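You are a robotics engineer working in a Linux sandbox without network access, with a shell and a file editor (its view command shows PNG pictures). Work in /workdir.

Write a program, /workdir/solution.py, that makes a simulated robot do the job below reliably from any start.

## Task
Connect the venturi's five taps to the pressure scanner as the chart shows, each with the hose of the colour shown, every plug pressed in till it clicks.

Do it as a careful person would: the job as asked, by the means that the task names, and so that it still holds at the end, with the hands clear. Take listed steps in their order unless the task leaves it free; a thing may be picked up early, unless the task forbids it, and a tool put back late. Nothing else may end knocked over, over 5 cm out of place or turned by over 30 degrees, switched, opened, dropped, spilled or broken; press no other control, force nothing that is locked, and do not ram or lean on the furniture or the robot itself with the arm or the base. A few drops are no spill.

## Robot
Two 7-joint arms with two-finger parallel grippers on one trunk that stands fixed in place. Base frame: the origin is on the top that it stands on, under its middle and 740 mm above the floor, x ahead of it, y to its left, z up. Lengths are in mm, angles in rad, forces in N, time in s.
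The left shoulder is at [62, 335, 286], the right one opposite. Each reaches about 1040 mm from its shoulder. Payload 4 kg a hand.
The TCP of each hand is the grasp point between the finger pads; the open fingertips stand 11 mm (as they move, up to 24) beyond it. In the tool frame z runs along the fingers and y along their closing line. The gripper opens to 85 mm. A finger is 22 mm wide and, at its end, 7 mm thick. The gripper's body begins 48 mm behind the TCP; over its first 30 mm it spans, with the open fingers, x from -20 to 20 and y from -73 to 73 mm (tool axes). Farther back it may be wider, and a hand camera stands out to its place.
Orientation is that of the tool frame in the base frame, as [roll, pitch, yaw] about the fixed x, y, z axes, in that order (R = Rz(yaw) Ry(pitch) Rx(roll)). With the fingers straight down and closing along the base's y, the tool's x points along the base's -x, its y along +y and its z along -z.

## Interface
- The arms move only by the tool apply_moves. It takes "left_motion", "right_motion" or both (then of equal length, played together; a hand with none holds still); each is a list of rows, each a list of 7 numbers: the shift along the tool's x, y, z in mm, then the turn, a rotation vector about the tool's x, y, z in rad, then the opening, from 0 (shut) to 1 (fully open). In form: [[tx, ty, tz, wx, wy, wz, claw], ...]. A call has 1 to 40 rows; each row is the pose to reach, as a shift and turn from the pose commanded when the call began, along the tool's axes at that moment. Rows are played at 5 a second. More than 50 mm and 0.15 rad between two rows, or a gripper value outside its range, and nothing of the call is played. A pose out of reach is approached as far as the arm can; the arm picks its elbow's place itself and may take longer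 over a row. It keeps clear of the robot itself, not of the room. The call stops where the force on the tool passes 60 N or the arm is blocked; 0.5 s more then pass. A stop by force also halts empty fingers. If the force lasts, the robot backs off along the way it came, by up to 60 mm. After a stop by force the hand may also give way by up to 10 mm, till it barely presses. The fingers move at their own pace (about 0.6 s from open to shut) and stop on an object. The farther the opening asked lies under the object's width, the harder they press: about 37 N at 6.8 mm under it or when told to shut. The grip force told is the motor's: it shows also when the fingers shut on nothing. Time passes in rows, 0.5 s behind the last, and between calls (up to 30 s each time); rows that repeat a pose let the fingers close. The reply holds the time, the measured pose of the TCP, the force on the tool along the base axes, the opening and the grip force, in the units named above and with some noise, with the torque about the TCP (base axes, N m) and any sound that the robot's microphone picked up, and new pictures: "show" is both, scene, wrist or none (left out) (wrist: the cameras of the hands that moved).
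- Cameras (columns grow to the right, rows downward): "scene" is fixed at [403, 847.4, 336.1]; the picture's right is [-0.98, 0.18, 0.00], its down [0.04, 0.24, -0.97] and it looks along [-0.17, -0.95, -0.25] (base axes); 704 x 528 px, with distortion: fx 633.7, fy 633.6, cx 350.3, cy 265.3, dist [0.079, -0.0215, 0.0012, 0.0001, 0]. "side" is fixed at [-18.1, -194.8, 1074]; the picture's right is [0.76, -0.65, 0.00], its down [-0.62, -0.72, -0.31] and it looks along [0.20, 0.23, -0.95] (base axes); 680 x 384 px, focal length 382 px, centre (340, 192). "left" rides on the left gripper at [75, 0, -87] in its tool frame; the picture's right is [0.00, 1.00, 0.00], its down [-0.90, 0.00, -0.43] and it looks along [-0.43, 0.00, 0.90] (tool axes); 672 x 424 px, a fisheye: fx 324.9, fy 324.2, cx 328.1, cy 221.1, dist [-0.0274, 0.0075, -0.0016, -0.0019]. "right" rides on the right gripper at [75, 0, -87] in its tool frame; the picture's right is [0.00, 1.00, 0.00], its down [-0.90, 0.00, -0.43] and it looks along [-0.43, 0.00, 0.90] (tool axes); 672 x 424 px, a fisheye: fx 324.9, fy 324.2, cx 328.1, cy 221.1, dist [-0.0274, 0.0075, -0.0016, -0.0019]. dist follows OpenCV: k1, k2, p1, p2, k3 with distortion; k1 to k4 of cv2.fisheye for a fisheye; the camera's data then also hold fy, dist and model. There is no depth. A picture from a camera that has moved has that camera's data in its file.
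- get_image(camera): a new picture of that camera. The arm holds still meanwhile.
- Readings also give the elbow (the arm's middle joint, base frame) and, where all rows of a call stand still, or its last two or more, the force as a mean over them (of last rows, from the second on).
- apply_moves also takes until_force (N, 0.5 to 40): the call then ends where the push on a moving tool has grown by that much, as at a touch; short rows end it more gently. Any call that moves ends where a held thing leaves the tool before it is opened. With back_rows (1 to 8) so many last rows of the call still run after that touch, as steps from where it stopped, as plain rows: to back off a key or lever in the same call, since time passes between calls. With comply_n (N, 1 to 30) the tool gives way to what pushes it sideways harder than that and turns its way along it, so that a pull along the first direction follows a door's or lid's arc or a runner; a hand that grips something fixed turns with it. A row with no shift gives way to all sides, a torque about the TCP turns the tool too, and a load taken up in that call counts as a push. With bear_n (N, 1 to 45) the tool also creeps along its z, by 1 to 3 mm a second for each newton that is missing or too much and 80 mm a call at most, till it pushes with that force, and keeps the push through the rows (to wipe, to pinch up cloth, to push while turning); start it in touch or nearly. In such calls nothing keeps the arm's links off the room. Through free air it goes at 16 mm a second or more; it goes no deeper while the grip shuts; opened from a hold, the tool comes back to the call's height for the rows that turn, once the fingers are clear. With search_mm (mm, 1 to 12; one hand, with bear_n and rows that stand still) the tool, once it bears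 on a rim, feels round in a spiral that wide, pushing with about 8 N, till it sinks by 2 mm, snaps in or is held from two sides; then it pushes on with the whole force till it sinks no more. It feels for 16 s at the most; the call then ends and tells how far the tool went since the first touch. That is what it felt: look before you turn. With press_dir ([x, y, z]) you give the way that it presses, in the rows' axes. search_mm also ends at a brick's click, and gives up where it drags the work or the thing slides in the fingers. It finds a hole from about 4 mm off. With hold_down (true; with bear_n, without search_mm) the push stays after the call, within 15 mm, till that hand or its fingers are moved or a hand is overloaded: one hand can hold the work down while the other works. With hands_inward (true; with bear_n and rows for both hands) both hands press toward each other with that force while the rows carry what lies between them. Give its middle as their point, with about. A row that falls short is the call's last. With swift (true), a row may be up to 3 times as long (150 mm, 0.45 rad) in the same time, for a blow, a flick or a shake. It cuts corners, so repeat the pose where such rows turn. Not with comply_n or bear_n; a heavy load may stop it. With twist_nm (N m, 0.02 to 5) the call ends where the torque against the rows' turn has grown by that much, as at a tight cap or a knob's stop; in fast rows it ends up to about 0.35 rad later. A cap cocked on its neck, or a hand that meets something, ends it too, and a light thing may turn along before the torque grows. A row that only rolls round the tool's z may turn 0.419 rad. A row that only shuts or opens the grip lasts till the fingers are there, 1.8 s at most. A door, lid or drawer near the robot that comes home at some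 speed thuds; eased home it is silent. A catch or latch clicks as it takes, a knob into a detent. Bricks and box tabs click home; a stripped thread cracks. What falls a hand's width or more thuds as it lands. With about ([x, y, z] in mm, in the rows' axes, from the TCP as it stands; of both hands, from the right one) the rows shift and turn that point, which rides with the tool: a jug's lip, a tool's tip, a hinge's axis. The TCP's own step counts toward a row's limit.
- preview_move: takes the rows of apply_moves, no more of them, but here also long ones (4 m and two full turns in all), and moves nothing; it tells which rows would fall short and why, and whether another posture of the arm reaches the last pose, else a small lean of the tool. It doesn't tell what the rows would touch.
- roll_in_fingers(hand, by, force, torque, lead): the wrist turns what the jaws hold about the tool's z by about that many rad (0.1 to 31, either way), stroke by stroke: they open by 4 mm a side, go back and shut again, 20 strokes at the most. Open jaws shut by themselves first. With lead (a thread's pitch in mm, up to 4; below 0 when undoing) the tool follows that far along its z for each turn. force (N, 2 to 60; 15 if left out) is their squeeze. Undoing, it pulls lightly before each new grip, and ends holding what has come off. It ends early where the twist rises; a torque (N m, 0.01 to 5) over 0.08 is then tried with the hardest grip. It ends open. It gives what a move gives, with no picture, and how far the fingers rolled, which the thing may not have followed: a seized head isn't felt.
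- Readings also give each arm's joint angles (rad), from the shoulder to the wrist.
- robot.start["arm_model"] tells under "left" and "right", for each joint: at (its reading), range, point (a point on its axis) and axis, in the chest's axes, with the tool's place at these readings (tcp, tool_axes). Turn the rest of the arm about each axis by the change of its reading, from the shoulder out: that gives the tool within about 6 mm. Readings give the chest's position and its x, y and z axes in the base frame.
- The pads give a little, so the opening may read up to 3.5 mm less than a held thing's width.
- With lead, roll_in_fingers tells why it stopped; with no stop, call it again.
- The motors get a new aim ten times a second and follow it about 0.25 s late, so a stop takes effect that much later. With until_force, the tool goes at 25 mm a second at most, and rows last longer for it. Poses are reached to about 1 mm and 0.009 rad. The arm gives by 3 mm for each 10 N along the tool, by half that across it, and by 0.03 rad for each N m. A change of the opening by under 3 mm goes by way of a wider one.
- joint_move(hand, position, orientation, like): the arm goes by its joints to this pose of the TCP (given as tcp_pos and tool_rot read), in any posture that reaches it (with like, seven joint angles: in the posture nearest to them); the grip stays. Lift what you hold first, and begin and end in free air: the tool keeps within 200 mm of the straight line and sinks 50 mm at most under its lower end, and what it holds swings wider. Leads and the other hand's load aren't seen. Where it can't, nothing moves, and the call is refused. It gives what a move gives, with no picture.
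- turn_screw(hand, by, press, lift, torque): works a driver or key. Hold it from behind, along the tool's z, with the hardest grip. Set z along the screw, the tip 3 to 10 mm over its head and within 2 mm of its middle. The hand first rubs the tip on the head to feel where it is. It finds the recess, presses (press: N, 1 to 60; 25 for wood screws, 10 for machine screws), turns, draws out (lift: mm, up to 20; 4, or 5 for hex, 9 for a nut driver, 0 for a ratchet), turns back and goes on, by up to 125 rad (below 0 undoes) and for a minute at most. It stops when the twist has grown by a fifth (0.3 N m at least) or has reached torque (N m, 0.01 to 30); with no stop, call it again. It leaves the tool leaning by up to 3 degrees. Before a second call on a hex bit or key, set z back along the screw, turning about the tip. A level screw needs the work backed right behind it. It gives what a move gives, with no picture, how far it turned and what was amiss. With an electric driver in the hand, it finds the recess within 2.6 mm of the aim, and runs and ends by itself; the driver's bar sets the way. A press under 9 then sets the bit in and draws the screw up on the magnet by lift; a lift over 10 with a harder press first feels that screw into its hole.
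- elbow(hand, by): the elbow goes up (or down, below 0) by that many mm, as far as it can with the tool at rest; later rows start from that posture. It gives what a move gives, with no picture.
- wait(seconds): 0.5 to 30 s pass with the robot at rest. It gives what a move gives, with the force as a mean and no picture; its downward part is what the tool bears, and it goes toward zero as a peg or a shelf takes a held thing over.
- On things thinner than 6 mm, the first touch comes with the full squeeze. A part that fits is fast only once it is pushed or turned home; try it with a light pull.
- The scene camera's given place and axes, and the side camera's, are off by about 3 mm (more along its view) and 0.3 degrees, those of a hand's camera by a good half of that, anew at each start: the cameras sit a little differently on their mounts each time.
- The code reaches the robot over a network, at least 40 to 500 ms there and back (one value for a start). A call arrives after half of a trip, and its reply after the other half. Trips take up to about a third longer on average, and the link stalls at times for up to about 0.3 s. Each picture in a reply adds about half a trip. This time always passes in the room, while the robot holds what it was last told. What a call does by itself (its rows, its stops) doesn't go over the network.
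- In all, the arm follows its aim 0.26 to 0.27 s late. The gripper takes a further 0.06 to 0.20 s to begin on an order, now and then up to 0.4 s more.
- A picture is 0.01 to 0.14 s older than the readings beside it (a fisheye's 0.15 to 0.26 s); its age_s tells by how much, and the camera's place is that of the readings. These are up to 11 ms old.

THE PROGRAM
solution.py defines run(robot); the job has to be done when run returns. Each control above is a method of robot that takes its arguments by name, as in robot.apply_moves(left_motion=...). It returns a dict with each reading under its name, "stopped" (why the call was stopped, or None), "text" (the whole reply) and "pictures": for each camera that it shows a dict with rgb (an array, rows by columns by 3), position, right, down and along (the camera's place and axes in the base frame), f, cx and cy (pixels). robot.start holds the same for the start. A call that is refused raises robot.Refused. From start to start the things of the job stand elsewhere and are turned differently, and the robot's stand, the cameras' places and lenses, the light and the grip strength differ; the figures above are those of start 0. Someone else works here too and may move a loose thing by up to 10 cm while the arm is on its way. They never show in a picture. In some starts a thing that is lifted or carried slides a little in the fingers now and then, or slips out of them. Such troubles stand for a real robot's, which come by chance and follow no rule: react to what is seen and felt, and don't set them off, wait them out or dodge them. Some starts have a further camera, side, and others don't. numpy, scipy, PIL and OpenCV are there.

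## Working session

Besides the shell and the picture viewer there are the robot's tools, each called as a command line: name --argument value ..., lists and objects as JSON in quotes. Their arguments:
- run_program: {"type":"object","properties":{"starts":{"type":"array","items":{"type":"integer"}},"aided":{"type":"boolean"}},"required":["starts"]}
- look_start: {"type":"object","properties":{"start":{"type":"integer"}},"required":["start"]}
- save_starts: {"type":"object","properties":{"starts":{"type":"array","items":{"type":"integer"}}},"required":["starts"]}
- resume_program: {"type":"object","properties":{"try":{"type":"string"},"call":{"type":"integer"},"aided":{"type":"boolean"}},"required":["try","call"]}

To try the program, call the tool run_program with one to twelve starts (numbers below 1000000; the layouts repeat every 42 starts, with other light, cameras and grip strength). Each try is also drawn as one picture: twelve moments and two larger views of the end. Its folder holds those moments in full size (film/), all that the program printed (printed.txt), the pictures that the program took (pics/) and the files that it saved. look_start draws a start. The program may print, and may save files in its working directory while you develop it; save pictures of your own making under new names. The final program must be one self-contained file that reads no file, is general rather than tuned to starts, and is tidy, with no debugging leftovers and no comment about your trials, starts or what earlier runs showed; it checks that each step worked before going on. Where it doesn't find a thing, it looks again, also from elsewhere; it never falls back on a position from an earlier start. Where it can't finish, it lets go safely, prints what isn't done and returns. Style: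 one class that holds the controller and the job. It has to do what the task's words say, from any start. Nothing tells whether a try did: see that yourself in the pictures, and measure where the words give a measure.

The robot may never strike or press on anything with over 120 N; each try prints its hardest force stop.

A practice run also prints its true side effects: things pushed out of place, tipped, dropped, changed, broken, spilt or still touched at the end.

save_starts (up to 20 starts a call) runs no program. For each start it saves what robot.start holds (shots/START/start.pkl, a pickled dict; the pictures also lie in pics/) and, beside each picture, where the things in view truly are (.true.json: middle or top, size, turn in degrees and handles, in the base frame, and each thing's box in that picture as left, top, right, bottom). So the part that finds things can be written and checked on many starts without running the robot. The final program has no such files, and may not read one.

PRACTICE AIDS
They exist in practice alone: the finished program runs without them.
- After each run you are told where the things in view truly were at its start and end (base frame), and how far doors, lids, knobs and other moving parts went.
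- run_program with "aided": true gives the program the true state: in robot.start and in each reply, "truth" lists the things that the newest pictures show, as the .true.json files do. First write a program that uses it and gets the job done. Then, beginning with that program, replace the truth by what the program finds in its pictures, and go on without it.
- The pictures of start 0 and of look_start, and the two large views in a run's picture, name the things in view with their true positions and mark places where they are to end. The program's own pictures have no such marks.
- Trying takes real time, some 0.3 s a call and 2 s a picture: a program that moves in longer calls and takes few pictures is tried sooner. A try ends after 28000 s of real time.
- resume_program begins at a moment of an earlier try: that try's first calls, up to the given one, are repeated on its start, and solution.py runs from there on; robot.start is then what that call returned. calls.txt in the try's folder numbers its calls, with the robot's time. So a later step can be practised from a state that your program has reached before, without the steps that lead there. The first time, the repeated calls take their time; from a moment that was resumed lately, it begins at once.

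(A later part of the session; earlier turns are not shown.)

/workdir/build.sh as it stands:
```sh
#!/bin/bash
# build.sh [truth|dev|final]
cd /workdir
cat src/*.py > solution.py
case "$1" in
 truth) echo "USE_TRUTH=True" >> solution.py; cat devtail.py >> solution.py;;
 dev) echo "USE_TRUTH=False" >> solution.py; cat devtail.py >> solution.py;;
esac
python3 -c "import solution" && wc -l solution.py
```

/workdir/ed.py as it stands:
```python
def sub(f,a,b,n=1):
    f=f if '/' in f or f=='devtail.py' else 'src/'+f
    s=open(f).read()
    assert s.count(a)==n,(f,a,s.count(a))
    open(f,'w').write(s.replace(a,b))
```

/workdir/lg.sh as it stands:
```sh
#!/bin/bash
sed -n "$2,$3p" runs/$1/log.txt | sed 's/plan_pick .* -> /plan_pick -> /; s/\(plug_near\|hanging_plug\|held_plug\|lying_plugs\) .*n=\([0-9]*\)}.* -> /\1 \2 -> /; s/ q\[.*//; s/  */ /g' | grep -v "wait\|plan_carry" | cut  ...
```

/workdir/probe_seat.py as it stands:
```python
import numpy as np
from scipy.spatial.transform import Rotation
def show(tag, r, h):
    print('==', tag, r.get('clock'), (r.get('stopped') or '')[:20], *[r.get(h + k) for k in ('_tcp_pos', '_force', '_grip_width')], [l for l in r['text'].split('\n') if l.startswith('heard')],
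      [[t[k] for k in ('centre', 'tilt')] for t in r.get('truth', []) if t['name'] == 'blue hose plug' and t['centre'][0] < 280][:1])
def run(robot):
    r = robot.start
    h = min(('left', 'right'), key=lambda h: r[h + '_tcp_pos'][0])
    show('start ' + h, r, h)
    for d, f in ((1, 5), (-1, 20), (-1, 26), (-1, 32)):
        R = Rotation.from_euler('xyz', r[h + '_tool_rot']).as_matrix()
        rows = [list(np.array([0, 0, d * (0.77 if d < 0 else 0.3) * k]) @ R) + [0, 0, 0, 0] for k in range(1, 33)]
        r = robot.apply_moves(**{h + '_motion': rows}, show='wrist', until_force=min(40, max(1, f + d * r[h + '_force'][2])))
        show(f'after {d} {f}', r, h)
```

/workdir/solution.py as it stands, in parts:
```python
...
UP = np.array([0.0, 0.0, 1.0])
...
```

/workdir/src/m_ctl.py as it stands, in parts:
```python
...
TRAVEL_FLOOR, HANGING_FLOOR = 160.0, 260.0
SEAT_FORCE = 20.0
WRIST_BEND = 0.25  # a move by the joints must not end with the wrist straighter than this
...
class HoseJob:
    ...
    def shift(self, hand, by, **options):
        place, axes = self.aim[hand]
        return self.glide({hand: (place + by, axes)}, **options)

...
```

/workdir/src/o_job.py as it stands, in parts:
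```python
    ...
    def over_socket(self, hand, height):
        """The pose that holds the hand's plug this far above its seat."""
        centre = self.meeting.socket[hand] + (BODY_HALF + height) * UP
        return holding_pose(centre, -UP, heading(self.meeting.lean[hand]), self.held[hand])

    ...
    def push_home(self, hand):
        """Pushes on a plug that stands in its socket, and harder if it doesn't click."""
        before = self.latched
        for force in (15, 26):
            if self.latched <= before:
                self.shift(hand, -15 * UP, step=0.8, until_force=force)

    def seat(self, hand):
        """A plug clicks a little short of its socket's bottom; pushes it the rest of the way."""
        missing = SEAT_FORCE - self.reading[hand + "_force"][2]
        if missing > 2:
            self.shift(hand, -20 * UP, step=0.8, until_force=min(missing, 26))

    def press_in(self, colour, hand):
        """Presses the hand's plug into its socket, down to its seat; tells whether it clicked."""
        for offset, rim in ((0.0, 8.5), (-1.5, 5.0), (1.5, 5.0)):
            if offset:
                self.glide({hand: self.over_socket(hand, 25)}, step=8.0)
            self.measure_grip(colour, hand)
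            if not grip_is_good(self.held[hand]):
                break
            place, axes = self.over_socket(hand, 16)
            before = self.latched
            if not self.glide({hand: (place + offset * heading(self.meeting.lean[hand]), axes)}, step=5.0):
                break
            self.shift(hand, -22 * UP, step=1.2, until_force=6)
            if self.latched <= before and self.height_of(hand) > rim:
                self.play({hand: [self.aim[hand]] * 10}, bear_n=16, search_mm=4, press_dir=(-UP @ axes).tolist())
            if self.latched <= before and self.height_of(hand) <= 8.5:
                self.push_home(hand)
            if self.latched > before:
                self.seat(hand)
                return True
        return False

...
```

resume_program --try "043_start672025" --call 337 --aided true

```text
start 672025: the program ran to its end; ended at 783 s after 4 calls; force stops 0; side effects: vt blue hose a is still touched; vt blue hose b is still touched; picture: runs/044_start672025/film.png
truly, at the start (base frame, mm): red pressure hose middle [368.0, -107.0, 11.0]; red hose plug middle [281.0, -28.0, 8.0], turned -120.0 degrees; red hose plug middle [480.0, -140.0, 8.0], turned -119.0 degrees; yellow pressure hose middle [294.0, -299.0, 4.0]; yellow hose plug middle [178.0, -296.0, 8.0], turned -78.0 degrees; yellow hose plug middle [401.0, -250.0, 8.0], turned -78.0 degrees; green pressure hose middle [264.0, -55.0, 4.0]; green hose plug middle [147.0, -45.0, 8.0], turned -82.0 degrees; green hose plug middle [373.0, -11.0, 8.0], turned -82.0 degrees; blue pressure hose middle [260.0, -178.0, 4.0]; blue hose plug middle [148.0, -145.0, 8.0], turned -93.0 degrees; blue hose plug middle [375.0, -157.0, 8.0], turned -93.0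 degrees; white pressure hose middle [221.0, -128.0, 4.0]; white hose plug middle [110.0, -92.0, 8.0], turned -95.0 degrees; white hose plug middle [337.0, -110.0, 8.0], turned -95.0 degrees; venturi logbook middle [578.0, -290.0, 7.0], turned -177.0 degrees
truly, at the end (base frame, mm): red pressure hose middle [252.0, 270.0, 101.0]; red hose plug middle [205.0, 320.0, 57.0], turned -80.0 degrees; red hose plug middle [325.0, 265.0, 55.0], turned -154.0 degrees; yellow pressure hose middle [276.0, 219.0, 107.0]; yellow hose plug middle [205.0, 265.0, 57.0], turned -33.0 degrees; yellow hose plug middle [325.0, 155.0, 55.0], turned 119.0 degrees; green pressure hose middle [278.0, 257.0, 108.0]; green hose plug middle [205.0, 210.0, 57.0], turned 30.0 degrees; green hose plug middle [325.0, 320.0, 55.0], turned -14.0 degrees; blue pressure hose middle [256.0, 112.0, 110.0]; blue hose plug middle [205.0, 155.0, 57.0], turned -83.0 degrees; blue hose plug middle [325.0, 100.0, 55.0], turned 137.0 degrees; white pressure hose middle [248.0, 169.0, 99.0]; white hose plug middle [325.0, 210.0, 55.0], turned 156.0 degrees; white hose plug middle [205.0, 100.0, 57.0], turned 160.0 degrees; hose chart middle [505.0, 252.0, 133.0], turned -89.0 degrees
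== start right 761.6  [185.3, 152.6, 80.2] [0.5, -5.5, 18.7] 16.1 ['heard: snap'] [[[204.0, 155.0, 58.0], 6]]
== after 1 5 768.7  [185.7, 152.6, 80.4] [0.4, -1.6, 3.4] 16.1 [] [[[204.0, 155.0, 58.0], 5]]
== after -1 20 772.5 stopped in row 15 (r [185.7, 152.6, 80.2] [2.1, -0.7, 0.0] 16.1 [] [[[204.0, 155.0, 58.0], 5]]
== after -1 26 777.2 stopped in row 20 (r [186.1, 153.0, 79.9] [1.8, -1.1, 1.7] 16.1 [] [[[204.0, 155.0, 57.0], 4]]
== after -1 32 782.6 stopped in row 23 (r [187.1, 153.2, 79.5] [1.6, -1.0, 0.9] 16.1 [] [[[205.0, 155.0, 57.0], 1]]
```

```bash
cd /workdir && cp solution.py probe_seat.py && cp old/final043.py solution.py && cmp solution.py runs/043_start602/solution.py && echo "final restored"
```

```text
final restored
```

```bash
cd /workdir && cat > seatstat.py <<'EOF'
import re,glob,sys,numpy as np
rows=[]
for f in sorted(glob.glob(f'runs/{sys.argv[1]}_start*/log.txt')):
    cur=None
    for l in open(f):
        if l.startswith('>> press_in'): cur=[]
        elif cur is not None and l.startswith('#') and ' apply ' in l:
            m=re.search(r'apply . \[([^\]]*)\] F\[([^\]]*)\] w([\d.]+)',l)
            cur.append((np.array(m.group(1).split(),float),np.array(m.group(2).split(),float),float(m.group(3)),'snap' in l,'STOP stopped' in l,l.split()[0]))
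        elif cur is not None and '= press_in' in l:
            k=[i for i,c in enumerate(cur) if c[3]]
            if k:
                a,b=cur[k[0]],cur[-1]
                rows.append((a[0][2]-b[0][2],np.linalg.norm((a[0]-b[0])[:2]),b[2]-a[2],b[1][2],b[4],len(cur)-1-k[0],f[5:-8],b[5]))
            cur=None
d=np.array([r[:4] for r in rows])
print(len(rows),'sink',np.percentile(d[:,0],[0,50,90,100]).round(1),'side',np.percentile(d[:,1],[50,90,100]).round(1),'dw',np.percentile(d[:,2],[0,100]).round(1))
for r in rows:
    if r[0]>2 or r[1]>2 or not r[4] or r[5]!=1: print([round(x,1) if isinstance(x,float) else x for x in map(lambda x: x.item() if hasattr(x,'item') else x,r)])
EOF
python3 seatstat.py 042
python3 - <<'EOF'
from ed import sub
sub('src/m_ctl.py','SEAT_FORCE = 20.0','SEAT_FORCE = 30.0')
sub('src/o_job.py','self.shift(hand, -20 * UP, step=0.8, until_force=min(missing, 26))','self.shift(hand, -28 * UP, step=0.8, until_force=min(missing, 36))')
EOF
./build.sh dev
python3 -c "
import os
S=[451,452,455,456,457,458,459,460,461,477,485,487]
print([s%42 for s in S],[s for s in S if any(d.endswith('_start%d'%s) for d in os.listdir('runs'))])"
```

```text
120 sink [-0.1  0.1  2.5  5.5] side [0.1 0.4 1.2] dw [-0.4  0.3]
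[0.0, 0.0, 0.0, 18.0, False, 0, '042_start420', '#311']
[0.0, 0.0, 0.0, 19.0, False, 0, '042_start420', '#372']
[0.0, 0.0, 0.0, 23.0, False, 0, '042_start421', '#78']
[2.8, 0.5, 0.0, -0.0, True, 1, '042_start4226', '#79']
[3.4, 0.4, 0.0, -0.0, True, 1, '042_start4226', '#137']
[3.3, 1.2, 0.0, 0.0, True, 1, '042_start4226', '#206']
[2.7, 0.0, 0.0, 1.0, True, 1, '042_start4226', '#264']
[4.7, 0.3, 0.0, 1.0, True, 1, '042_start4226', '#328']
[3.2, 0.2, 0.0, 1.0, True, 1, '042_start427', '#87']
[3.8, 0.4, 0.0, 0.0, True, 1, '042_start427', '#148']
[3.9, 0.4, 0.0, 0.0, True, 1, '042_start427', '#216']
[3.8, 0.5, 0.0, -0.0, True, 1, '042_start427', '#276']
[5.5, 0.6, 0.0, 1.0, True, 1, '042_start427', '#281']
[5.4, 0.1, 0.0, 1.0, True, 1, '042_start427', '#338']
[2.5, 0.6, 0.3, 0.0, True, 1, '042_start428', '#92']
[2.5, 0.4, 0.0, -2.0, True, 1, '042_start428', '#155']
[5.4, 1.1, 0.0, -1.0, True, 1, '042_start428', '#300']
[0.0, 0.0, 0.0, 20.0, False, 0, '042_start428', '#305']
1724 solution.py
[31, 32, 35, 36, 37, 38, 39, 40, 41, 15, 23, 25] []
```

```bash
cd /workdir && for s in 427 4226; do awk '/>> press_in/{p=1} p{print} /= press_in/{p=0}' runs/042_start$s/log.txt | sed 's/held_plug .* -> /held -> /; s/the force on the tool changed.*got//; s/the force on the tool ch.*tool g//; s/  */ /g' | uniq | cut -c1-150 | tail -32; done
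```

```text
>> press_in [green left]
 = held -> {centre=[ 0.23 -0.01 24.57] axis=[ 0.7 -0.01 0.71] score=0.85} (0.2s)
#273 621s apply l [329.2 336.8 95.3] F[ 0. -1. 0.] w16.2 
#274 624s apply l [329.4 336.6 83. ] F[ 1. 0. -0.] w16.2 {'until_force': 6} STOP stopped in row 14 (left hand): o 
 = height_of [left] -> 3.79 (0.0s)
#275 628s apply l [329.5 336.6 76.9] F[-0. 0. -1.] w16.2 {'until_force': 15} STOP stopped in row 16 (left hand): o ['heard: snap']
#276 632s apply l [329.7 336.1 73.1] F[-0. -1. -0.] w16.2 {'until_force': 21.1} STOP stopped in row 16 (left hand): o 
 = press_in [green left] -> True (0.2s)
>> press_in [green right]
 = held -> {centre=[ 4.8 0.07 19.82] axis=[ 0.6 -0.01 0.8 ] score=0.79} (0.2s)
#278 634s apply r [197.7 207.6 96.9] F[-0. 0. -1.] w16.1 
#279 637s apply r [198.1 207.9 87.2] F[0. 1. 1.] w16.1 {'until_force': 6} STOP stopped in row 13 (right hand): 
 = height_of [right] -> 5.25 (0.0s)
#280 642s apply r [198.3 207.9 81.5] F[ 1. -0. 0.] w16.1 {'until_force': 15} STOP stopped in row 19 (right hand): ['heard: snap']
#281 647s apply r [198.8 208.2 76. ] F[1. 0. 1.] w16.1 {'until_force': 19.6} STOP stopped in row 24 (right hand): 
 = press_in [green right] -> True (0.2s)
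>> press_in [blue left]
 = held -> {centre=[ 5.59 -0.01 20.02] axis=[0.61 0.01 0.79] score=0.80} (0.2s)
#330 752s apply l [328.6 93.4 97.1] F[ 0. -1. -0.] w15.4 
#331 755s apply l [329.4 92.7 84.5] F[ 1. -1. -4.] w15.4 {'until_force': 6} STOP stopped in row 15 (left hand): o 
 = height_of [left] -> 3.63 (0.0s)
#332 760s apply l [329. 92.7 79.2] F[ 2. -1. -2.] w15.4 {'until_force': 15} STOP stopped in row 18 (left hand): o ['heard: snap']
#333 763s apply l [328.8 92.9 78.7] F[ 2. -0. -1.] w15.4 {'until_force': 21.5} STOP stopped in row 14 (left hand): o 
 = press_in [blue left] -> True (0.2s)
>> press_in [blue right]
 = held -> {centre=[-0.22 0.21 24.32] axis=[ 0.69 -0. 0.72] score=0.79} (0.2s)
#335 765s apply r [188.1 154.6 98. ] F[-2. 1. 1.] w16.0 
#336 768s apply r [187.4 155. 86.4] F[ 2. -2. 0.] w16.0 {'until_force': 6} STOP stopped in row 14 (right hand): 
 = height_of [right] -> 5.77 (0.0s)
#337 773s apply r [187.7 155.4 80.4] F[ 1. 0. -1.] w16.0 {'until_force': 15} STOP stopped in row 20 (right hand): ['heard: snap']
#338 778s apply r [187.8 155.4 75. ] F[1. 0. 1.] w16.0 {'until_force': 20.6} STOP stopped in row 22 (right hand): 
 = press_in [blue right] -> True (0.2s)
>> press_in [green left]
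 = held -> {centre=[ 0.28 0.04 24.18] axis=[0.72 0.01 0.7 ] score=0.87} (0.2s)
#261 580s apply l [380. 286.6 93.5] F[ 1. -1. -0.] w15.9 
#262 583s apply l [379.9 286.6 83.2] F[ 0. -0. -0.] w15.9 {'until_force': 6} STOP stopped in row 13 (left hand): o 
 = height_of [left] -> 5.13 (0.0s)
#263 587s apply l [379.7 286.6 77.2] F[ 0. -2. 1.] w15.9 {'until_force': 15} STOP stopped in row 16 (left hand): o ['heard: snap']
#264 591s apply l [379.7 286.6 74.5] F[-0. -1. 1.] w15.9 {'until_force': 18.7} STOP stopped in row 15 (left hand): o 
 = press_in [green left] -> True (0.2s)
>> press_in [green right]
 = held -> {centre=[ 4.58 0.21 20.38] axis=[ 0.6 -0.02 0.8 ] score=0.79} (0.2s)
#266 593s apply r [247. 157.4 97.9] F[ 0. -1. -1.] w15.5 
#267 596s apply r [247.2 157.4 87. ] F[3. 0. 0.] w15.5 {'until_force': 6} STOP stopped in row 14 (right hand): 
 = height_of [right] -> 5.14 (0.0s)
#268 601s apply r [247.1 157.4 81.8] F[ 2. 0. -0.] w15.5 {'until_force': 15} STOP stopped in row 19 (right hand): ['heard: snap']
#269 604s apply r [247.2 157.4 81.7] F[ 2. -0. 1.] w15.5 {'until_force': 20.1} STOP stopped in row 15 (right hand): 
 = press_in [green right] -> True (0.2s)
>> press_in [blue left]
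 = held -> {centre=[ 6.33 0.14 19.72] axis=[ 0.57 -0. 0.82] score=0.85} (0.2s)
#320 704s apply l [380.5 48.7 96.9] F[-1. -0. -1.] w15.6 
#321 708s apply l [381.2 48.3 85.5] F[ 1. 0. -0.] w15.6 {'until_force': 6} STOP stopped in row 13 (left hand): o 
 = height_of [left] -> 4.61 (0.0s)
#322 712s apply l [381.3 48.2 80. ] F[0. 2. 1.] w15.6 {'until_force': 15} STOP stopped in row 18 (left hand): o ['heard: snap']
#323 715s apply l [381.3 48.2 80. ] F[0. 0. 1.] w15.6 {'until_force': 19.3} STOP stopped in row 13 (left hand): o 
 = press_in [blue left] -> True (0.2s)
>> press_in [blue right]
 = held -> {centre=[-0.89 0.27 24.58] axis=[0.69 0. 0.72] score=0.82} (0.2s)
#325 717s apply r [237.3 105. 96.2] F[-1. -1. -0.] w16.1 
#326 720s apply r [237.2 104.7 85.9] F[ 1. 0. -1.] w16.1 {'until_force': 6} STOP stopped in row 13 (right hand): 
 = height_of [right] -> 5.83 (0.0s)
#327 725s apply r [237.8 105.2 80.1] F[-0. -0. 1.] w16.1 {'until_force': 15} STOP stopped in row 19 (right hand): ['heard: snap']
#328 730s apply r [237.7 104.9 75.4] F[ 3. -1. 1.] w16.1 {'until_force': 19.3} STOP stopped in row 19 (right hand): 
 = press_in [blue right] -> True (0.2s)
```

```bash
cd /workdir && python3 - <<'EOF'
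from ed import sub
sub('src/m_ctl.py','SEAT_FORCE = 30.0','PRESS_FORCE, HARD_PRESS_FORCE = 15.0, 26.0')
sub('src/o_job.py','''        """Pushes on a plug that stands in its socket, and harder if it doesn't click."""
        before = self.latched
        for force in (15, 26):
            if self.latched <= before:
                self.shift(hand, -15 * UP, step=0.8, until_force=force)

    def seat(self, hand):
        """A plug clicks a little short of its socket's bottom; pushes it the rest of the way."""
        missing = SEAT_FORCE - self.reading[hand + "_force"][2]
        if missing > 2:
            self.shift(hand, -28 * UP, step=0.8, until_force=min(missing, 36))
''','''        """Pushes on a plug that stands in its socket, and harder if it doesn't click; gives the force used."""
        before = self.latched
        for force in (PRESS_FORCE, HARD_PRESS_FORCE):
            self.shift(hand, -15 * UP, step=0.8, until_force=force)
            if self.latched > before:
                break
        return force

    def seat(self, hand, force):
        """A plug clicks a little short of its socket's bottom; pushes it the rest of the way with this force."""
        missing = force - self.reading[hand + "_force"][2]
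        if missing > 2:
            self.shift(hand, -26 * UP, step=0.8, until_force=min(missing, 36))
''')
sub('src/o_job.py','''            place, axes = self.over_socket(hand, 16)
            before = self.latched
''','''            place, axes = self.over_socket(hand, 16)
            before, force = self.latched, PRESS_FORCE
''')
sub('src/o_job.py','''                self.push_home(hand)
            if self.latched > before:
                self.seat(hand)
''','''                force = self.push_home(hand)
            if self.latched > before:
                self.seat(hand, force + 5)
''')
EOF
./build.sh dev; sed -n '/def push_home/,/def leave_plug/p' src/o_job.py
```

```text
1726 solution.py
    def push_home(self, hand):
        """Pushes on a plug that stands in its socket, and harder if it doesn't click; gives the force used."""
        before = self.latched
        for force in (PRESS_FORCE, HARD_PRESS_FORCE):
            self.shift(hand, -15 * UP, step=0.8, until_force=force)
            if self.latched > before:
                break
        return force

    def seat(self, hand, force):
        """A plug clicks a little short of its socket's bottom; pushes it the rest of the way with this force."""
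        missing = force - self.reading[hand + "_force"][2]
        if missing > 2:
            self.shift(hand, -26 * UP, step=0.8, until_force=min(missing, 36))

    def press_in(self, colour, hand):
        """Presses the hand's plug into its socket, down to its seat; tells whether it clicked."""
        for offset, rim in ((0.0, 8.5), (-1.5, 5.0), (1.5, 5.0)):
            if offset:
                self.glide({hand: self.over_socket(hand, 25)}, step=8.0)
            self.measure_grip(colour, hand)
            if not grip_is_good(self.held[hand]):
                break
            place, axes = self.over_socket(hand, 16)
            before, force = self.latched, PRESS_FORCE
            if not self.glide({hand: (place + offset * heading(self.meeting.lean[hand]), axes)}, step=5.0):
                break
            self.shift(hand, -22 * UP, step=1.2, until_force=6)
            if self.latched <= before and self.height_of(hand) > rim:
                self.play({hand: [self.aim[hand]] * 10}, bear_n=16, search_mm=4, press_dir=(-UP @ axes).tolist())
            if self.latched <= before and self.height_of(hand) <= 8.5:
                force = self.push_home(hand)
            if self.latched > before:
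                self.seat(hand, force + 5)
                return True
        return False

    def leave_plug(self, colour, hand):
```

run_program --starts '[451,452,455,456,457,458,459,460,461,6021,168023,672025]'

```text
start 451: the program ran to its end; ended at 736 s after 354 calls; force stops 0; side effects: none; picture: runs/045_start451/film.png
truly, at the start (base frame, mm): red pressure hose middle [206.0, -245.0, 4.0]; red hose plug middle [106.0, -186.0, 8.0], turned -108.0 degrees; red hose plug middle [322.0, -249.0, 9.0], turned -105.0 degrees; yellow pressure hose middle [335.0, -370.0, 4.0]; yellow hose plug middle [219.0, -389.0, 8.0], turned -68.0 degrees; yellow hose plug middle [430.0, -303.0, 8.0], turned -68.0 degrees; green pressure hose middle [213.0, -93.0, 4.0]; green hose plug middle [108.0, -40.0, 8.0], turned -103.0 degrees; green hose plug middle [330.0, -92.0, 8.0], turned -103.0 degrees; blue pressure hose middle [334.0, -244.0, 6.0]; blue hose plug middle [221.0, -234.0, 9.0], turned -85.0 degrees; blue hose plug middle [428.0, -182.0, 8.0], turned -67.0 degrees; white pressure hose middle [382.0, -183.0, 4.0]; white hose plug middle [271.0, -174.0, 8.0], turned -83.0 degrees; white hose plug middle [498.0, -146.0, 8.0], turned -83.0 degrees; hose chart middle [577.0, 99.0, 133.0], turned -89.0 degrees
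truly, at the end (base frame, mm): red pressure hose middle [307.0, 220.0, 104.0]; red hose plug middle [255.0, 270.0, 57.0], turned -56.0 degrees; red hose plug middle [375.0, 215.0, 55.0], turned -148.0 degrees; yellow pressure hose middle [329.0, 174.0, 107.0]; yellow hose plug middle [375.0, 105.0, 55.0], turned 30.0 degrees; yellow hose plug middle [255.0, 215.0, 57.0], turned 44.0 degrees; green pressure hose middle [326.0, 201.0, 109.0]; green hose plug middle [256.0, 160.0, 57.0], turned -70.0 degrees; green hose plug middle [375.0, 270.0, 55.0], turned -104.0 degrees; blue pressure hose middle [306.0, 60.0, 114.0]; blue hose plug middle [255.0, 105.0, 57.0], turned -92.0 degrees; blue hose plug middle [375.0, 50.0, 55.0], turned 164.0 degrees; white pressure hose middle [302.0, 118.0, 105.0]; white hose plug middle [375.0, 160.0, 55.0], turned 149.0 degrees; white hose plug middle [255.0, 50.0, 57.0], turned 133.0 degrees; cell thumb nut middle [375.0, 615.0, 8.0], turned -90.0 degrees

start 452: the program ran to its end; ended at 730 s after 345 calls; force stops 0; side effects: none; picture: runs/045_start452/film.png
truly, at the start (base frame, mm): red pressure hose middle [284.0, -216.0, 4.0]; red hose plug middle [171.0, -184.0, 8.0], turned -93.0 degrees; red hose plug middle [398.0, -195.0, 8.0], turned -93.0 degrees; yellow pressure hose middle [252.0, -367.0, 4.0]; yellow hose plug middle [150.0, -309.0, 8.0], turned -107.0 degrees; yellow hose plug middle [369.0, -374.0, 8.0], turned -107.0 degrees; green pressure hose middle [199.0, -80.0, 4.0]; green hose plug middle [110.0, -4.0, 8.0], turned -117.0 degrees; green hose plug middle [312.0, -109.0, 8.0], turned -117.0 degrees; blue pressure hose middle [298.0, -269.0, 4.0]; blue hose plug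 middle [185.0, -236.0, 8.0], turned -93.0 degrees; blue hose plug middle [413.0, -249.0, 8.0], turned -93.0 degrees; white pressure hose middle [182.0, -142.0, 4.0]; white hose plug middle [95.0, -64.0, 8.0], turned -119.0 degrees; white hose plug middle [295.0, -173.0, 8.0], turned -119.0 degrees; hose chart middle [583.0, 128.0, 133.0], turned -87.0 degrees
truly, at the end (base frame, mm): red pressure hose middle [315.0, 217.0, 104.0]; red hose plug middle [255.0, 270.0, 57.0], turned -50.0 degrees; red hose plug middle [375.0, 215.0, 55.0], turned -43.0 degrees; yellow pressure hose middle [311.0, 155.0, 108.0]; yellow hose plug middle [255.0, 215.0, 57.0], turned -58.0 degrees; yellow hose plug middle [375.0, 105.0, 55.0], turned 144.0 degrees; green pressure hose middle [322.0, 200.0, 108.0]; green hose plug middle [255.0, 160.0, 57.0], turned -72.0 degrees; green hose plug middle [375.0, 270.0, 55.0], turned -105.0 degrees; blue pressure hose middle [304.0, 58.0, 113.0]; blue hose plug middle [255.0, 105.0, 57.0], turned -92.0 degrees; blue hose plug middle [375.0, 50.0, 55.0], turned -177.0 degrees; white pressure hose middle [300.0, 119.0, 100.0]; white hose plug middle [375.0, 160.0, 55.0], turned 164.0 degrees; white hose plug middle [255.0, 50.0, 57.0], turned 137.0 degrees

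start 455: the program ran to its end; ended at 801 s after 354 calls; force stops 0; side effects: none; picture: runs/045_start455/film.png
truly, at the start (base frame, mm): red pressure hose middle [361.0, -77.0, 15.0]; red hose plug middle [253.0, -29.0, 8.0], turned -102.0 degrees; red hose plug middle [478.0, -74.0, 8.0], turned -102.0 degrees; yellow pressure hose middle [305.0, -267.0, 4.0]; yellow hose plug middle [191.0, -244.0, 8.0], turned -88.0 degrees; yellow hose plug middle [419.0, -237.0, 8.0], turned -88.0 degrees; green pressure hose middle [219.0, -64.0, 4.0]; green hose plug middle [104.0, -43.0, 8.0], turned -87.0 degrees; green hose plug middle [332.0, -30.0, 8.0], turned -87.0 degrees; blue pressure hose middle [237.0, -211.0, 4.0]; blue hose plug middle [122.0, -187.0, 8.0], turned -89.0 degrees; blue hose plug middle [350.0, -181.0, 8.0], turned -89.0 degrees; white pressure hose middle [267.0, -138.0, 4.0]; white hose plug middle [151.0, -125.0, 8.0], turned -83.0 degrees; white hose plug middle [377.0, -97.0, 8.0], turned -83.0 degrees; venturi logbook middle [578.0, -290.0, 7.0], turned -177.0 degrees
truly, at the end (base frame, mm): red pressure hose middle [281.0, 308.0, 98.0]; red hose plug middle [325.0, 265.0, 55.0], turned 65.0 degrees; red hose plug middle [205.0, 320.0, 57.0], turned -22.0 degrees; yellow pressure hose middle [266.0, 222.0, 103.0]; yellow hose plug middle [325.0, 155.0, 55.0], turned 135.0 degrees; yellow hose plug middle [205.0, 265.0, 57.0], turned 146.0 degrees; green pressure hose middle [278.0, 258.0, 106.0]; green hose plug middle [205.0, 210.0, 57.0], turned 34.0 degrees; green hose plug middle [325.0, 320.0, 55.0], turned -18.0 degrees; blue pressure hose middle [255.0, 109.0, 113.0]; blue hose plug middle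 [205.0, 155.0, 57.0], turned -88.0 degrees; blue hose plug middle [325.0, 100.0, 55.0], turned 170.0 degrees; white pressure hose middle [248.0, 167.0, 96.0]; white hose plug middle [325.0, 210.0, 55.0], turned 165.0 degrees; white hose plug middle [205.0, 100.0, 57.0], turned 157.0 degrees; hose chart middle [503.0, 323.0, 133.0], turned -79.0 degrees

start 456: the program ran to its end; ended at 871 s after 380 calls; force stops 0; side effects: none; picture: runs/045_start456/film.png
truly, at the start (base frame, mm): red pressure hose middle [363.0, -199.0, 4.0]; red hose plug middle [260.0, -142.0, 8.0], turned -107.0 degrees; red hose plug middle [479.0, -202.0, 8.0], turned -105.0 degrees; yellow pressure hose middle [178.0, -426.0, 4.0]; yellow hose plug middle [63.0, -406.0, 8.0], turned -86.0 degrees; yellow hose plug middle [290.0, -392.0, 8.0], turned -86.0 degrees; green pressure hose middle [264.0, -152.0, 4.0]; green hose plug middle [147.0, -150.0, 8.0], turned -78.0 degrees; green hose plug middle [370.0, -102.0, 8.0], turned -78.0 degrees; blue pressure hose middle [262.0, -344.0, 4.0]; blue hose plug middle [146.0, -325.0, 8.0], turned -86.0 degrees; blue hose plug middle [373.0, -309.0, 8.0], turned -86.0 degrees; white pressure hose middle [260.0, -249.0, 4.0]; white hose plug middle [144.0, -267.0, 8.0], turned -68.0 degrees; white hose plug middle [354.0, -180.0, 8.0], turned -66.0 degrees; hose chart middle [534.0, 125.0, 133.0], turned -85.0 degrees
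truly, at the end (base frame, mm): red pressure hose middle [258.0, 174.0, 100.0]; red hose plug middle [205.0, 220.0, 57.0], turned -7.0 degrees; red hose plug middle [325.0, 165.0, 55.0], turned -133.0 degrees; yellow pressure hose middle [254.0, 97.0, 104.0]; yellow hose plug middle [205.0, 165.0, 57.0], turned -75.0 degrees; yellow hose plug middle [325.0, 55.0, 55.0], turned -155.0 degrees; green pressure hose middle [272.0, 150.0, 106.0]; green hose plug middle [205.0, 110.0, 57.0], turned -90.0 degrees; green hose plug middle [325.0, 219.0, 55.0], turned -123.0 degrees; blue pressure hose middle [253.0, 8.0, 109.0]; blue hose plug middle [205.0, 55.0, 57.0], turned -106.0 degrees; blue hose plug middle [325.0, 0.0, 55.0], turned 160.0 degrees; white pressure hose middle [274.0, 41.0, 102.0]; white hose plug middle [205.0, 0.0, 57.0], turned -52.0 degrees; white hose plug middle [325.0, 110.0, 55.0], turned -125.0 degrees; cell thumb nut middle [325.0, 565.0, 8.0], turned -90.0 degrees

start 457: the program ran to its end; ended at 793 s after 362 calls; force stops 0; side effects: none; picture: runs/045_start457/film.png
truly, at the start (base frame, mm): red pressure hose middle [275.0, -210.0, 4.0]; red hose plug middle [161.0, -180.0, 8.0], turned -92.0 degrees; red hose plug middle [389.0, -185.0, 8.0], turned -91.0 degrees; yellow pressure hose middle [275.0, -335.0, 4.0]; yellow hose plug middle [158.0, -324.0, 8.0], turned -82.0 degrees; yellow hose plug middle [384.0, -293.0, 8.0], turned -82.0 degrees; green pressure hose middle [251.0, -84.0, 4.0]; green hose plug middle [141.0, -43.0, 8.0], turned -97.0 degrees; green hose plug middle [368.0, -71.0, 8.0], turned -97.0 degrees; blue pressure hose middle [391.0, -284.0, 4.0]; blue hose plug middle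 [274.0, -296.0, 8.0], turned -71.0 degrees; blue hose plug middle [489.0, -220.0, 8.0], turned -71.0 degrees; white pressure hose middle [185.0, -147.0, 4.0]; white hose plug middle [88.0, -86.0, 8.0], turned -112.0 degrees; white hose plug middle [300.0, -172.0, 8.0], turned -112.0 degrees; hose chart middle [591.0, 114.0, 133.0], turned -90.0 degrees
truly, at the end (base frame, mm): red pressure hose middle [313.0, 216.0, 106.0]; red hose plug middle [255.0, 270.0, 57.0], turned -65.0 degrees; red hose plug middle [375.0, 215.0, 55.0], turned -43.0 degrees; yellow pressure hose middle [311.0, 154.0, 107.0]; yellow hose plug middle [255.0, 215.0, 57.0], turned -55.0 degrees; yellow hose plug middle [375.0, 105.0, 55.0], turned 150.0 degrees; green pressure hose middle [325.0, 206.0, 108.0]; green hose plug middle [255.0, 160.0, 57.0], turned 34.0 degrees; green hose plug middle [375.0, 270.0, 55.0], turned -48.0 degrees; blue pressure hose middle [307.0, 61.0, 107.0]; blue hose plug middle [255.0, 105.0, 57.0], turned -91.0 degrees; blue hose plug middle [376.0, 50.0, 55.0], turned 137.0 degrees; white pressure hose middle [304.0, 115.0, 106.0]; white hose plug middle [375.0, 160.0, 55.0], turned 156.0 degrees; white hose plug middle [255.0, 50.0, 57.0], turned 134.0 degrees; cell thumb nut middle [310.0, 615.0, 8.0], turned -90.0 degrees

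start 458: the program ran to its end; ended at 841 s after 354 calls; force stops 0; side effects: none; picture: runs/045_start458/film.png
truly, at the start (base frame, mm): red pressure hose middle [234.0, -252.0, 4.0]; red hose plug middle [117.0, -233.0, 8.0], turned -86.0 degrees; red hose plug middle [345.0, -216.0, 8.0], turned -85.0 degrees; yellow pressure hose middle [259.0, -363.0, 4.0]; yellow hose plug middle [151.0, -319.0, 8.0], turned -99.0 degrees; yellow hose plug middle [376.0, -355.0, 8.0], turned -99.0 degrees; green pressure hose middle [211.0, -93.0, 4.0]; green hose plug middle [117.0, -22.0, 8.0], turned -114.0 degrees; green hose plug middle [326.0, -114.0, 8.0], turned -114.0 degrees; blue pressure hose middle [336.0, -270.0, 5.0]; blue hose plug middle [221.0, -248.0, 8.0], turned -89.0 degrees; blue hose plug middle [449.0, -239.0, 8.0], turned -88.0 degrees; white pressure hose middle [307.0, -199.0, 11.0]; white hose plug middle [193.0, -210.0, 8.0], turned -76.0 degrees; white hose plug middle [415.0, -156.0, 8.0], turned -77.0 degrees; hose chart middle [548.0, 190.0, 133.0], turned -86.0 degrees
truly, at the end (base frame, mm): red pressure hose middle [312.0, 247.0, 122.0]; red hose plug middle [255.0, 270.0, 57.0], turned -29.0 degrees; red hose plug middle [375.0, 215.0, 55.0], turned 138.0 degrees; yellow pressure hose middle [324.0, 168.0, 111.0]; yellow hose plug middle [255.0, 215.0, 57.0], turned -48.0 degrees; yellow hose plug middle [375.0, 105.0, 55.0], turned 132.0 degrees; green pressure hose middle [323.0, 203.0, 112.0]; green hose plug middle [255.0, 160.0, 57.0], turned -72.0 degrees; green hose plug middle [375.0, 270.0, 55.0], turned -109.0 degrees; blue pressure hose middle [325.0, 100.0, 110.0]; blue hose plug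 middle [255.0, 105.0, 57.0], turned 77.0 degrees; blue hose plug middle [375.0, 50.0, 55.0], turned 62.0 degrees; white pressure hose middle [306.0, 113.0, 107.0]; white hose plug middle [375.0, 160.0, 55.0], turned 156.0 degrees; white hose plug middle [255.0, 50.0, 57.0], turned 134.0 degrees; cell thumb nut middle [310.0, 615.0, 8.0], turned -90.0 degrees

start 459: the program ran to its end; ended at 990 s after 440 calls; force stops 0; side effects: none; picture: runs/045_start459/film.png
truly, at the start (base frame, mm): red pressure hose middle [172.0, -194.0, 4.0]; red hose plug middle [58.0, -164.0, 8.0], turned -91.0 degrees; red hose plug middle [286.0, -169.0, 8.0], turned -91.0 degrees; yellow pressure hose middle [223.0, -306.0, 5.0]; yellow hose plug middle [123.0, -245.0, 8.0], turned -110.0 degrees; yellow hose plug middle [340.0, -317.0, 8.0], turned -110.0 degrees; green pressure hose middle [251.0, -41.0, 4.0]; green hose plug middle [134.0, -41.0, 8.0], turned -76.0 degrees; green hose plug middle [355.0, 12.0, 8.0], turned -76.0 degrees; blue pressure hose middle [140.0, -258.0, 4.0]; blue hose plug middle [32.0, -211.0, 8.0], turned -100.0 degrees; blue hose plug middle [257.0, -252.0, 8.0], turned -100.0 degrees; white pressure hose middle [220.0, -133.0, 4.0]; white hose plug middle [104.0, -117.0, 8.0], turned -84.0 degrees; white hose plug middle [331.0, -94.0, 8.0], turned -84.0 degrees; venturi logbook middle [578.0, -290.0, 7.0], turned -177.0 degrees
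truly, at the end (base frame, mm): red pressure hose middle [279.0, 308.0, 92.0]; red hose plug middle [325.0, 265.0, 55.0], turned 44.0 degrees; red hose plug middle [205.0, 320.0, 57.0], turned -16.0 degrees; yellow pressure hose middle [276.0, 217.0, 103.0]; yellow hose plug middle [205.0, 265.0, 57.0], turned -40.0 degrees; yellow hose plug middle [325.0, 155.0, 55.0], turned 78.0 degrees; green pressure hose middle [251.0, 274.0, 105.0]; green hose plug middle [325.0, 320.0, 55.0], turned -156.0 degrees; green hose plug middle [205.0, 210.0, 57.0], turned 128.0 degrees; blue pressure hose middle [255.0, 113.0, 103.0]; blue hose plug middle [205.0, 155.0, 57.0], turned -131.0 degrees; blue hose plug middle [325.0, 100.0, 55.0], turned 126.0 degrees; white pressure hose middle [275.0, 144.0, 103.0]; white hose plug middle [205.0, 100.0, 57.0], turned -19.0 degrees; white hose plug middle [325.0, 210.0, 55.0], turned -129.0 degrees; cell thumb nut middle [325.0, 665.0, 8.0], turned -90.0 degrees

start 460: the program ran to its end; ended at 877 s after 345 calls; force stops 0; side effects: none; picture: runs/045_start460/film.png
truly, at the start (base frame, mm): red pressure hose middle [390.0, -217.0, 4.0]; red hose plug middle [273.0, -209.0, 8.0], turned -81.0 degrees; red hose plug middle [498.0, -171.0, 8.0], turned -81.0 degrees; yellow pressure hose middle [299.0, -362.0, 4.0]; yellow hose plug middle [183.0, -344.0, 8.0], turned -86.0 degrees; yellow hose plug middle [411.0, -327.0, 8.0], turned -86.0 degrees; green pressure hose middle [193.0, -48.0, 4.0]; green hose plug middle [95.0, 16.0, 8.0], turned -110.0 degrees; green hose plug middle [309.0, -61.0, 8.0], turned -110.0 degrees; blue pressure hose middle [261.0, -292.0, 4.0]; blue hose plug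 middle [147.0, -265.0, 8.0], turned -90.0 degrees; blue hose plug middle [375.0, -265.0, 8.0], turned -90.0 degrees; white pressure hose middle [291.0, -138.0, 4.0]; white hose plug middle [181.0, -98.0, 8.0], turned -97.0 degrees; white hose plug middle [408.0, -125.0, 8.0], turned -97.0 degrees; venturi logbook middle [628.0, -340.0, 7.0], turned -177.0 degrees
truly, at the end (base frame, mm): red pressure hose middle [306.0, 217.0, 103.0]; red hose plug middle [255.0, 270.0, 57.0], turned -63.0 degrees; red hose plug middle [375.0, 215.0, 55.0], turned -134.0 degrees; yellow pressure hose middle [327.0, 175.0, 107.0]; yellow hose plug middle [375.0, 105.0, 55.0], turned 19.0 degrees; yellow hose plug middle [255.0, 215.0, 57.0], turned 92.0 degrees; green pressure hose middle [324.0, 199.0, 109.0]; green hose plug middle [255.0, 160.0, 57.0], turned -91.0 degrees; green hose plug middle [375.0, 270.0, 55.0], turned -101.0 degrees; blue pressure hose middle [309.0, 63.0, 108.0]; blue hose plug middle [255.0, 105.0, 57.0], turned -92.0 degrees; blue hose plug middle [375.0, 50.0, 55.0], turned 123.0 degrees; white pressure hose middle [332.0, 91.0, 96.0]; white hose plug middle [255.0, 50.0, 57.0], turned -15.0 degrees; white hose plug middle [375.0, 159.0, 55.0], turned -15.0 degrees; cell thumb nut middle [310.0, 615.0, 8.0], turned -90.0 degrees

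start 461: the program ran to its end; ended at 801 s after 361 calls; force stops 0; side effects: none; picture: runs/045_start461/film.png
truly, at the start (base frame, mm): red pressure hose middle [266.0, -264.0, 4.0]; red hose plug middle [152.0, -236.0, 8.0], turned -91.0 degrees; red hose plug middle [380.0, -238.0, 8.0], turned -91.0 degrees; yellow pressure hose middle [362.0, -411.0, 4.0]; yellow hose plug middle [255.0, -364.0, 8.0], turned -100.0 degrees; yellow hose plug middle [479.0, -406.0, 8.0], turned -100.0 degrees; green pressure hose middle [287.0, -102.0, 7.0]; green hose plug middle [176.0, -139.0, 8.0], turned 97.0 degrees; green hose plug middle [402.0, -122.0, 8.0], turned 93.0 degrees; blue pressure hose middle [366.0, -304.0, 4.0]; blue hose plug middle [250.0, -322.0, 8.0], turned -68.0 degrees; blue hose plug middle [462.0, -237.0, 8.0], turned -68.0 degrees; white pressure hose middle [204.0, -177.0, 4.0]; white hose plug middle [86.0, -200.0, 8.0], turned -62.0 degrees; white hose plug middle [311.0, -122.0, 8.0], turned -81.0 degrees; hose chart middle [580.0, 215.0, 133.0], turned -87.0 degrees
truly, at the end (base frame, mm): red pressure hose middle [306.0, 170.0, 106.0]; red hose plug middle [255.0, 220.0, 57.0], turned -73.0 degrees; red hose plug middle [375.0, 165.0, 55.0], turned -165.0 degrees; yellow pressure hose middle [303.0, 97.0, 104.0]; yellow hose plug middle [255.0, 165.0, 57.0], turned -89.0 degrees; yellow hose plug middle [375.0, 55.0, 55.0], turned -165.0 degrees; green pressure hose middle [304.0, 177.0, 108.0]; green hose plug middle [255.0, 110.0, 57.0], turned 100.0 degrees; green hose plug middle [375.0, 220.0, 55.0], turned 162.0 degrees; blue pressure hose middle [314.0, 50.0, 108.0]; blue hose plug middle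 [375.0, 0.0, 55.0], turned 137.0 degrees; blue hose plug middle [255.0, 55.0, 57.0], turned 135.0 degrees; white pressure hose middle [304.0, 68.0, 110.0]; white hose plug middle [375.0, 109.0, 55.0], turned 151.0 degrees; white hose plug middle [255.0, 0.0, 57.0], turned 85.0 degrees; cell thumb nut middle [310.0, 565.0, 8.0], turned -90.0 degrees

start 6021: the program ran to its end; ended at 856 s after 384 calls; force stops 0; side effects: none; picture: runs/045_start6021/film.png
truly, at the start (base frame, mm): red pressure hose middle [325.0, -99.0, 12.0]; red hose plug middle [234.0, -25.0, 8.0], turned -117.0 degrees; red hose plug middle [438.0, -129.0, 8.0], turned -119.0 degrees; yellow pressure hose middle [195.0, -288.0, 4.0]; yellow hose plug middle [82.0, -257.0, 8.0], turned -93.0 degrees; yellow hose plug middle [310.0, -267.0, 8.0], turned -93.0 degrees; green pressure hose middle [190.0, -41.0, 4.0]; green hose plug middle [84.0, 10.0, 8.0], turned -102.0 degrees; green hose plug middle [307.0, -39.0, 8.0], turned -103.0 degrees; blue pressure hose middle [265.0, -182.0, 4.0]; blue hose plug middle [148.0, -190.0, 8.0], turned -73.0 degrees; blue hose plug middle [365.0, -122.0, 8.0], turned -73.0 degrees; white pressure hose middle [280.0, -89.0, 4.0]; white hose plug middle [163.0, -97.0, 8.0], turned -73.0 degrees; white hose plug middle [381.0, -30.0, 8.0], turned -73.0 degrees; hose chart middle [497.0, 228.0, 133.0], turned -83.0 degrees
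truly, at the end (base frame, mm): red pressure hose middle [279.0, 314.0, 94.0]; red hose plug middle [325.0, 265.0, 55.0], turned 42.0 degrees; red hose plug middle [205.0, 320.0, 57.0], turned -12.0 degrees; yellow pressure hose middle [270.0, 213.0, 103.0]; yellow hose plug middle [205.0, 265.0, 57.0], turned -65.0 degrees; yellow hose plug middle [325.0, 155.0, 55.0], turned 103.0 degrees; green pressure hose middle [254.0, 278.0, 108.0]; green hose plug middle [325.0, 320.0, 55.0], turned 176.0 degrees; green hose plug middle [205.0, 210.0, 57.0], turned 101.0 degrees; blue pressure hose middle [254.0, 110.0, 111.0]; blue hose plug middle [205.0, 155.0, 57.0], turned -97.0 degrees; blue hose plug middle [325.0, 100.0, 55.0], turned 152.0 degrees; white pressure hose middle [248.0, 168.0, 97.0]; white hose plug middle [325.0, 210.0, 55.0], turned 161.0 degrees; white hose plug middle [205.0, 100.0, 57.0], turned 155.0 degrees; cell thumb nut middle [325.0, 665.0, 8.0], turned -90.0 degrees

start 168023: the program ran to its end; ended at 1059 s after 437 calls; force stops 0; side effects: none; picture: runs/045_start168023/film.png
truly, at the start (base frame, mm): red pressure hose middle [424.0, -98.0, 4.0]; red hose plug middle [335.0, -21.0, 8.0], turned -117.0 degrees; red hose plug middle [537.0, -126.0, 8.0], turned -117.0 degrees; yellow pressure hose middle [257.0, -340.0, 4.0]; yellow hose plug middle [144.0, -313.0, 8.0], turned -90.0 degrees; yellow hose plug middle [372.0, -314.0, 8.0], turned -90.0 degrees; green pressure hose middle [227.0, -87.0, 4.0]; green hose plug middle [115.0, -55.0, 8.0], turned -93.0 degrees; green hose plug middle [343.0, -66.0, 8.0], turned -93.0 degrees; blue pressure hose middle [331.0, -262.0, 4.0]; blue hose plug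 middle [213.0, -267.0, 8.0], turned -74.0 degrees; blue hose plug middle [433.0, -206.0, 8.0], turned -74.0 degrees; white pressure hose middle [188.0, -192.0, 4.0]; white hose plug middle [79.0, -151.0, 8.0], turned -97.0 degrees; white hose plug middle [305.0, -179.0, 8.0], turned -97.0 degrees; hose chart middle [576.0, 142.0, 133.0], turned -96.0 degrees
truly, at the end (base frame, mm): red pressure hose middle [314.0, 250.0, 118.0]; red hose plug middle [255.0, 270.0, 57.0], turned -97.0 degrees; red hose plug middle [375.0, 215.0, 55.0], turned 125.0 degrees; yellow pressure hose middle [325.0, 168.0, 109.0]; yellow hose plug middle [255.0, 215.0, 57.0], turned -44.0 degrees; yellow hose plug middle [375.0, 105.0, 55.0], turned 122.0 degrees; green pressure hose middle [324.0, 202.0, 109.0]; green hose plug middle [255.0, 160.0, 57.0], turned -71.0 degrees; green hose plug middle [375.0, 270.0, 55.0], turned -102.0 degrees; blue pressure hose middle [304.0, 61.0, 112.0]; blue hose plug middle [254.0, 105.0, 57.0], turned -93.0 degrees; blue hose plug middle [375.0, 50.0, 55.0], turned 148.0 degrees; white pressure hose middle [299.0, 119.0, 101.0]; white hose plug middle [375.0, 160.0, 55.0], turned 162.0 degrees; white hose plug middle [255.0, 50.0, 57.0], turned 138.0 degrees; cell thumb nut middle [310.0, 615.0, 8.0], turned -90.0 degrees

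start 672025: the program ran to its end; ended at 819 s after 357 calls; force stops 0; side effects: none; picture: runs/045_start672025/film.png
truly, at the start (base frame, mm): red pressure hose middle [368.0, -107.0, 11.0]; red hose plug middle [281.0, -28.0, 8.0], turned -120.0 degrees; red hose plug middle [480.0, -140.0, 8.0], turned -119.0 degrees; yellow pressure hose middle [294.0, -299.0, 4.0]; yellow hose plug middle [178.0, -296.0, 8.0], turned -78.0 degrees; yellow hose plug middle [401.0, -250.0, 8.0], turned -78.0 degrees; green pressure hose middle [264.0, -55.0, 4.0]; green hose plug middle [147.0, -45.0, 8.0], turned -82.0 degrees; green hose plug middle [373.0, -11.0, 8.0], turned -82.0 degrees; blue pressure hose middle [260.0, -178.0, 4.0]; blue hose plug middle [148.0, -145.0, 8.0], turned -93.0 degrees; blue hose plug middle [375.0, -157.0, 8.0], turned -93.0 degrees; white pressure hose middle [221.0, -128.0, 4.0]; white hose plug middle [110.0, -92.0, 8.0], turned -95.0 degrees; white hose plug middle [337.0, -110.0, 8.0], turned -95.0 degrees; venturi logbook middle [578.0, -290.0, 7.0], turned -177.0 degrees
truly, at the end (base frame, mm): red pressure hose middle [252.0, 271.0, 101.0]; red hose plug middle [205.0, 320.0, 57.0], turned -85.0 degrees; red hose plug middle [325.0, 265.0, 55.0], turned -160.0 degrees; yellow pressure hose middle [277.0, 218.0, 106.0]; yellow hose plug middle [205.0, 265.0, 57.0], turned -29.0 degrees; yellow hose plug middle [325.0, 154.0, 55.0], turned 105.0 degrees; green pressure hose middle [277.0, 257.0, 107.0]; green hose plug middle [205.0, 210.0, 57.0], turned 33.0 degrees; green hose plug middle [325.0, 320.0, 55.0], turned -17.0 degrees; blue pressure hose middle [256.0, 112.0, 113.0]; blue hose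 plug middle [205.0, 155.0, 57.0], turned -84.0 degrees; blue hose plug middle [325.0, 100.0, 55.0], turned 142.0 degrees; white pressure hose middle [249.0, 168.0, 99.0]; white hose plug middle [325.0, 210.0, 55.0], turned 167.0 degrees; white hose plug middle [205.0, 100.0, 57.0], turned 159.0 degrees; cell thumb nut middle [325.0, 665.0, 8.0], turned -90.0 degrees
```

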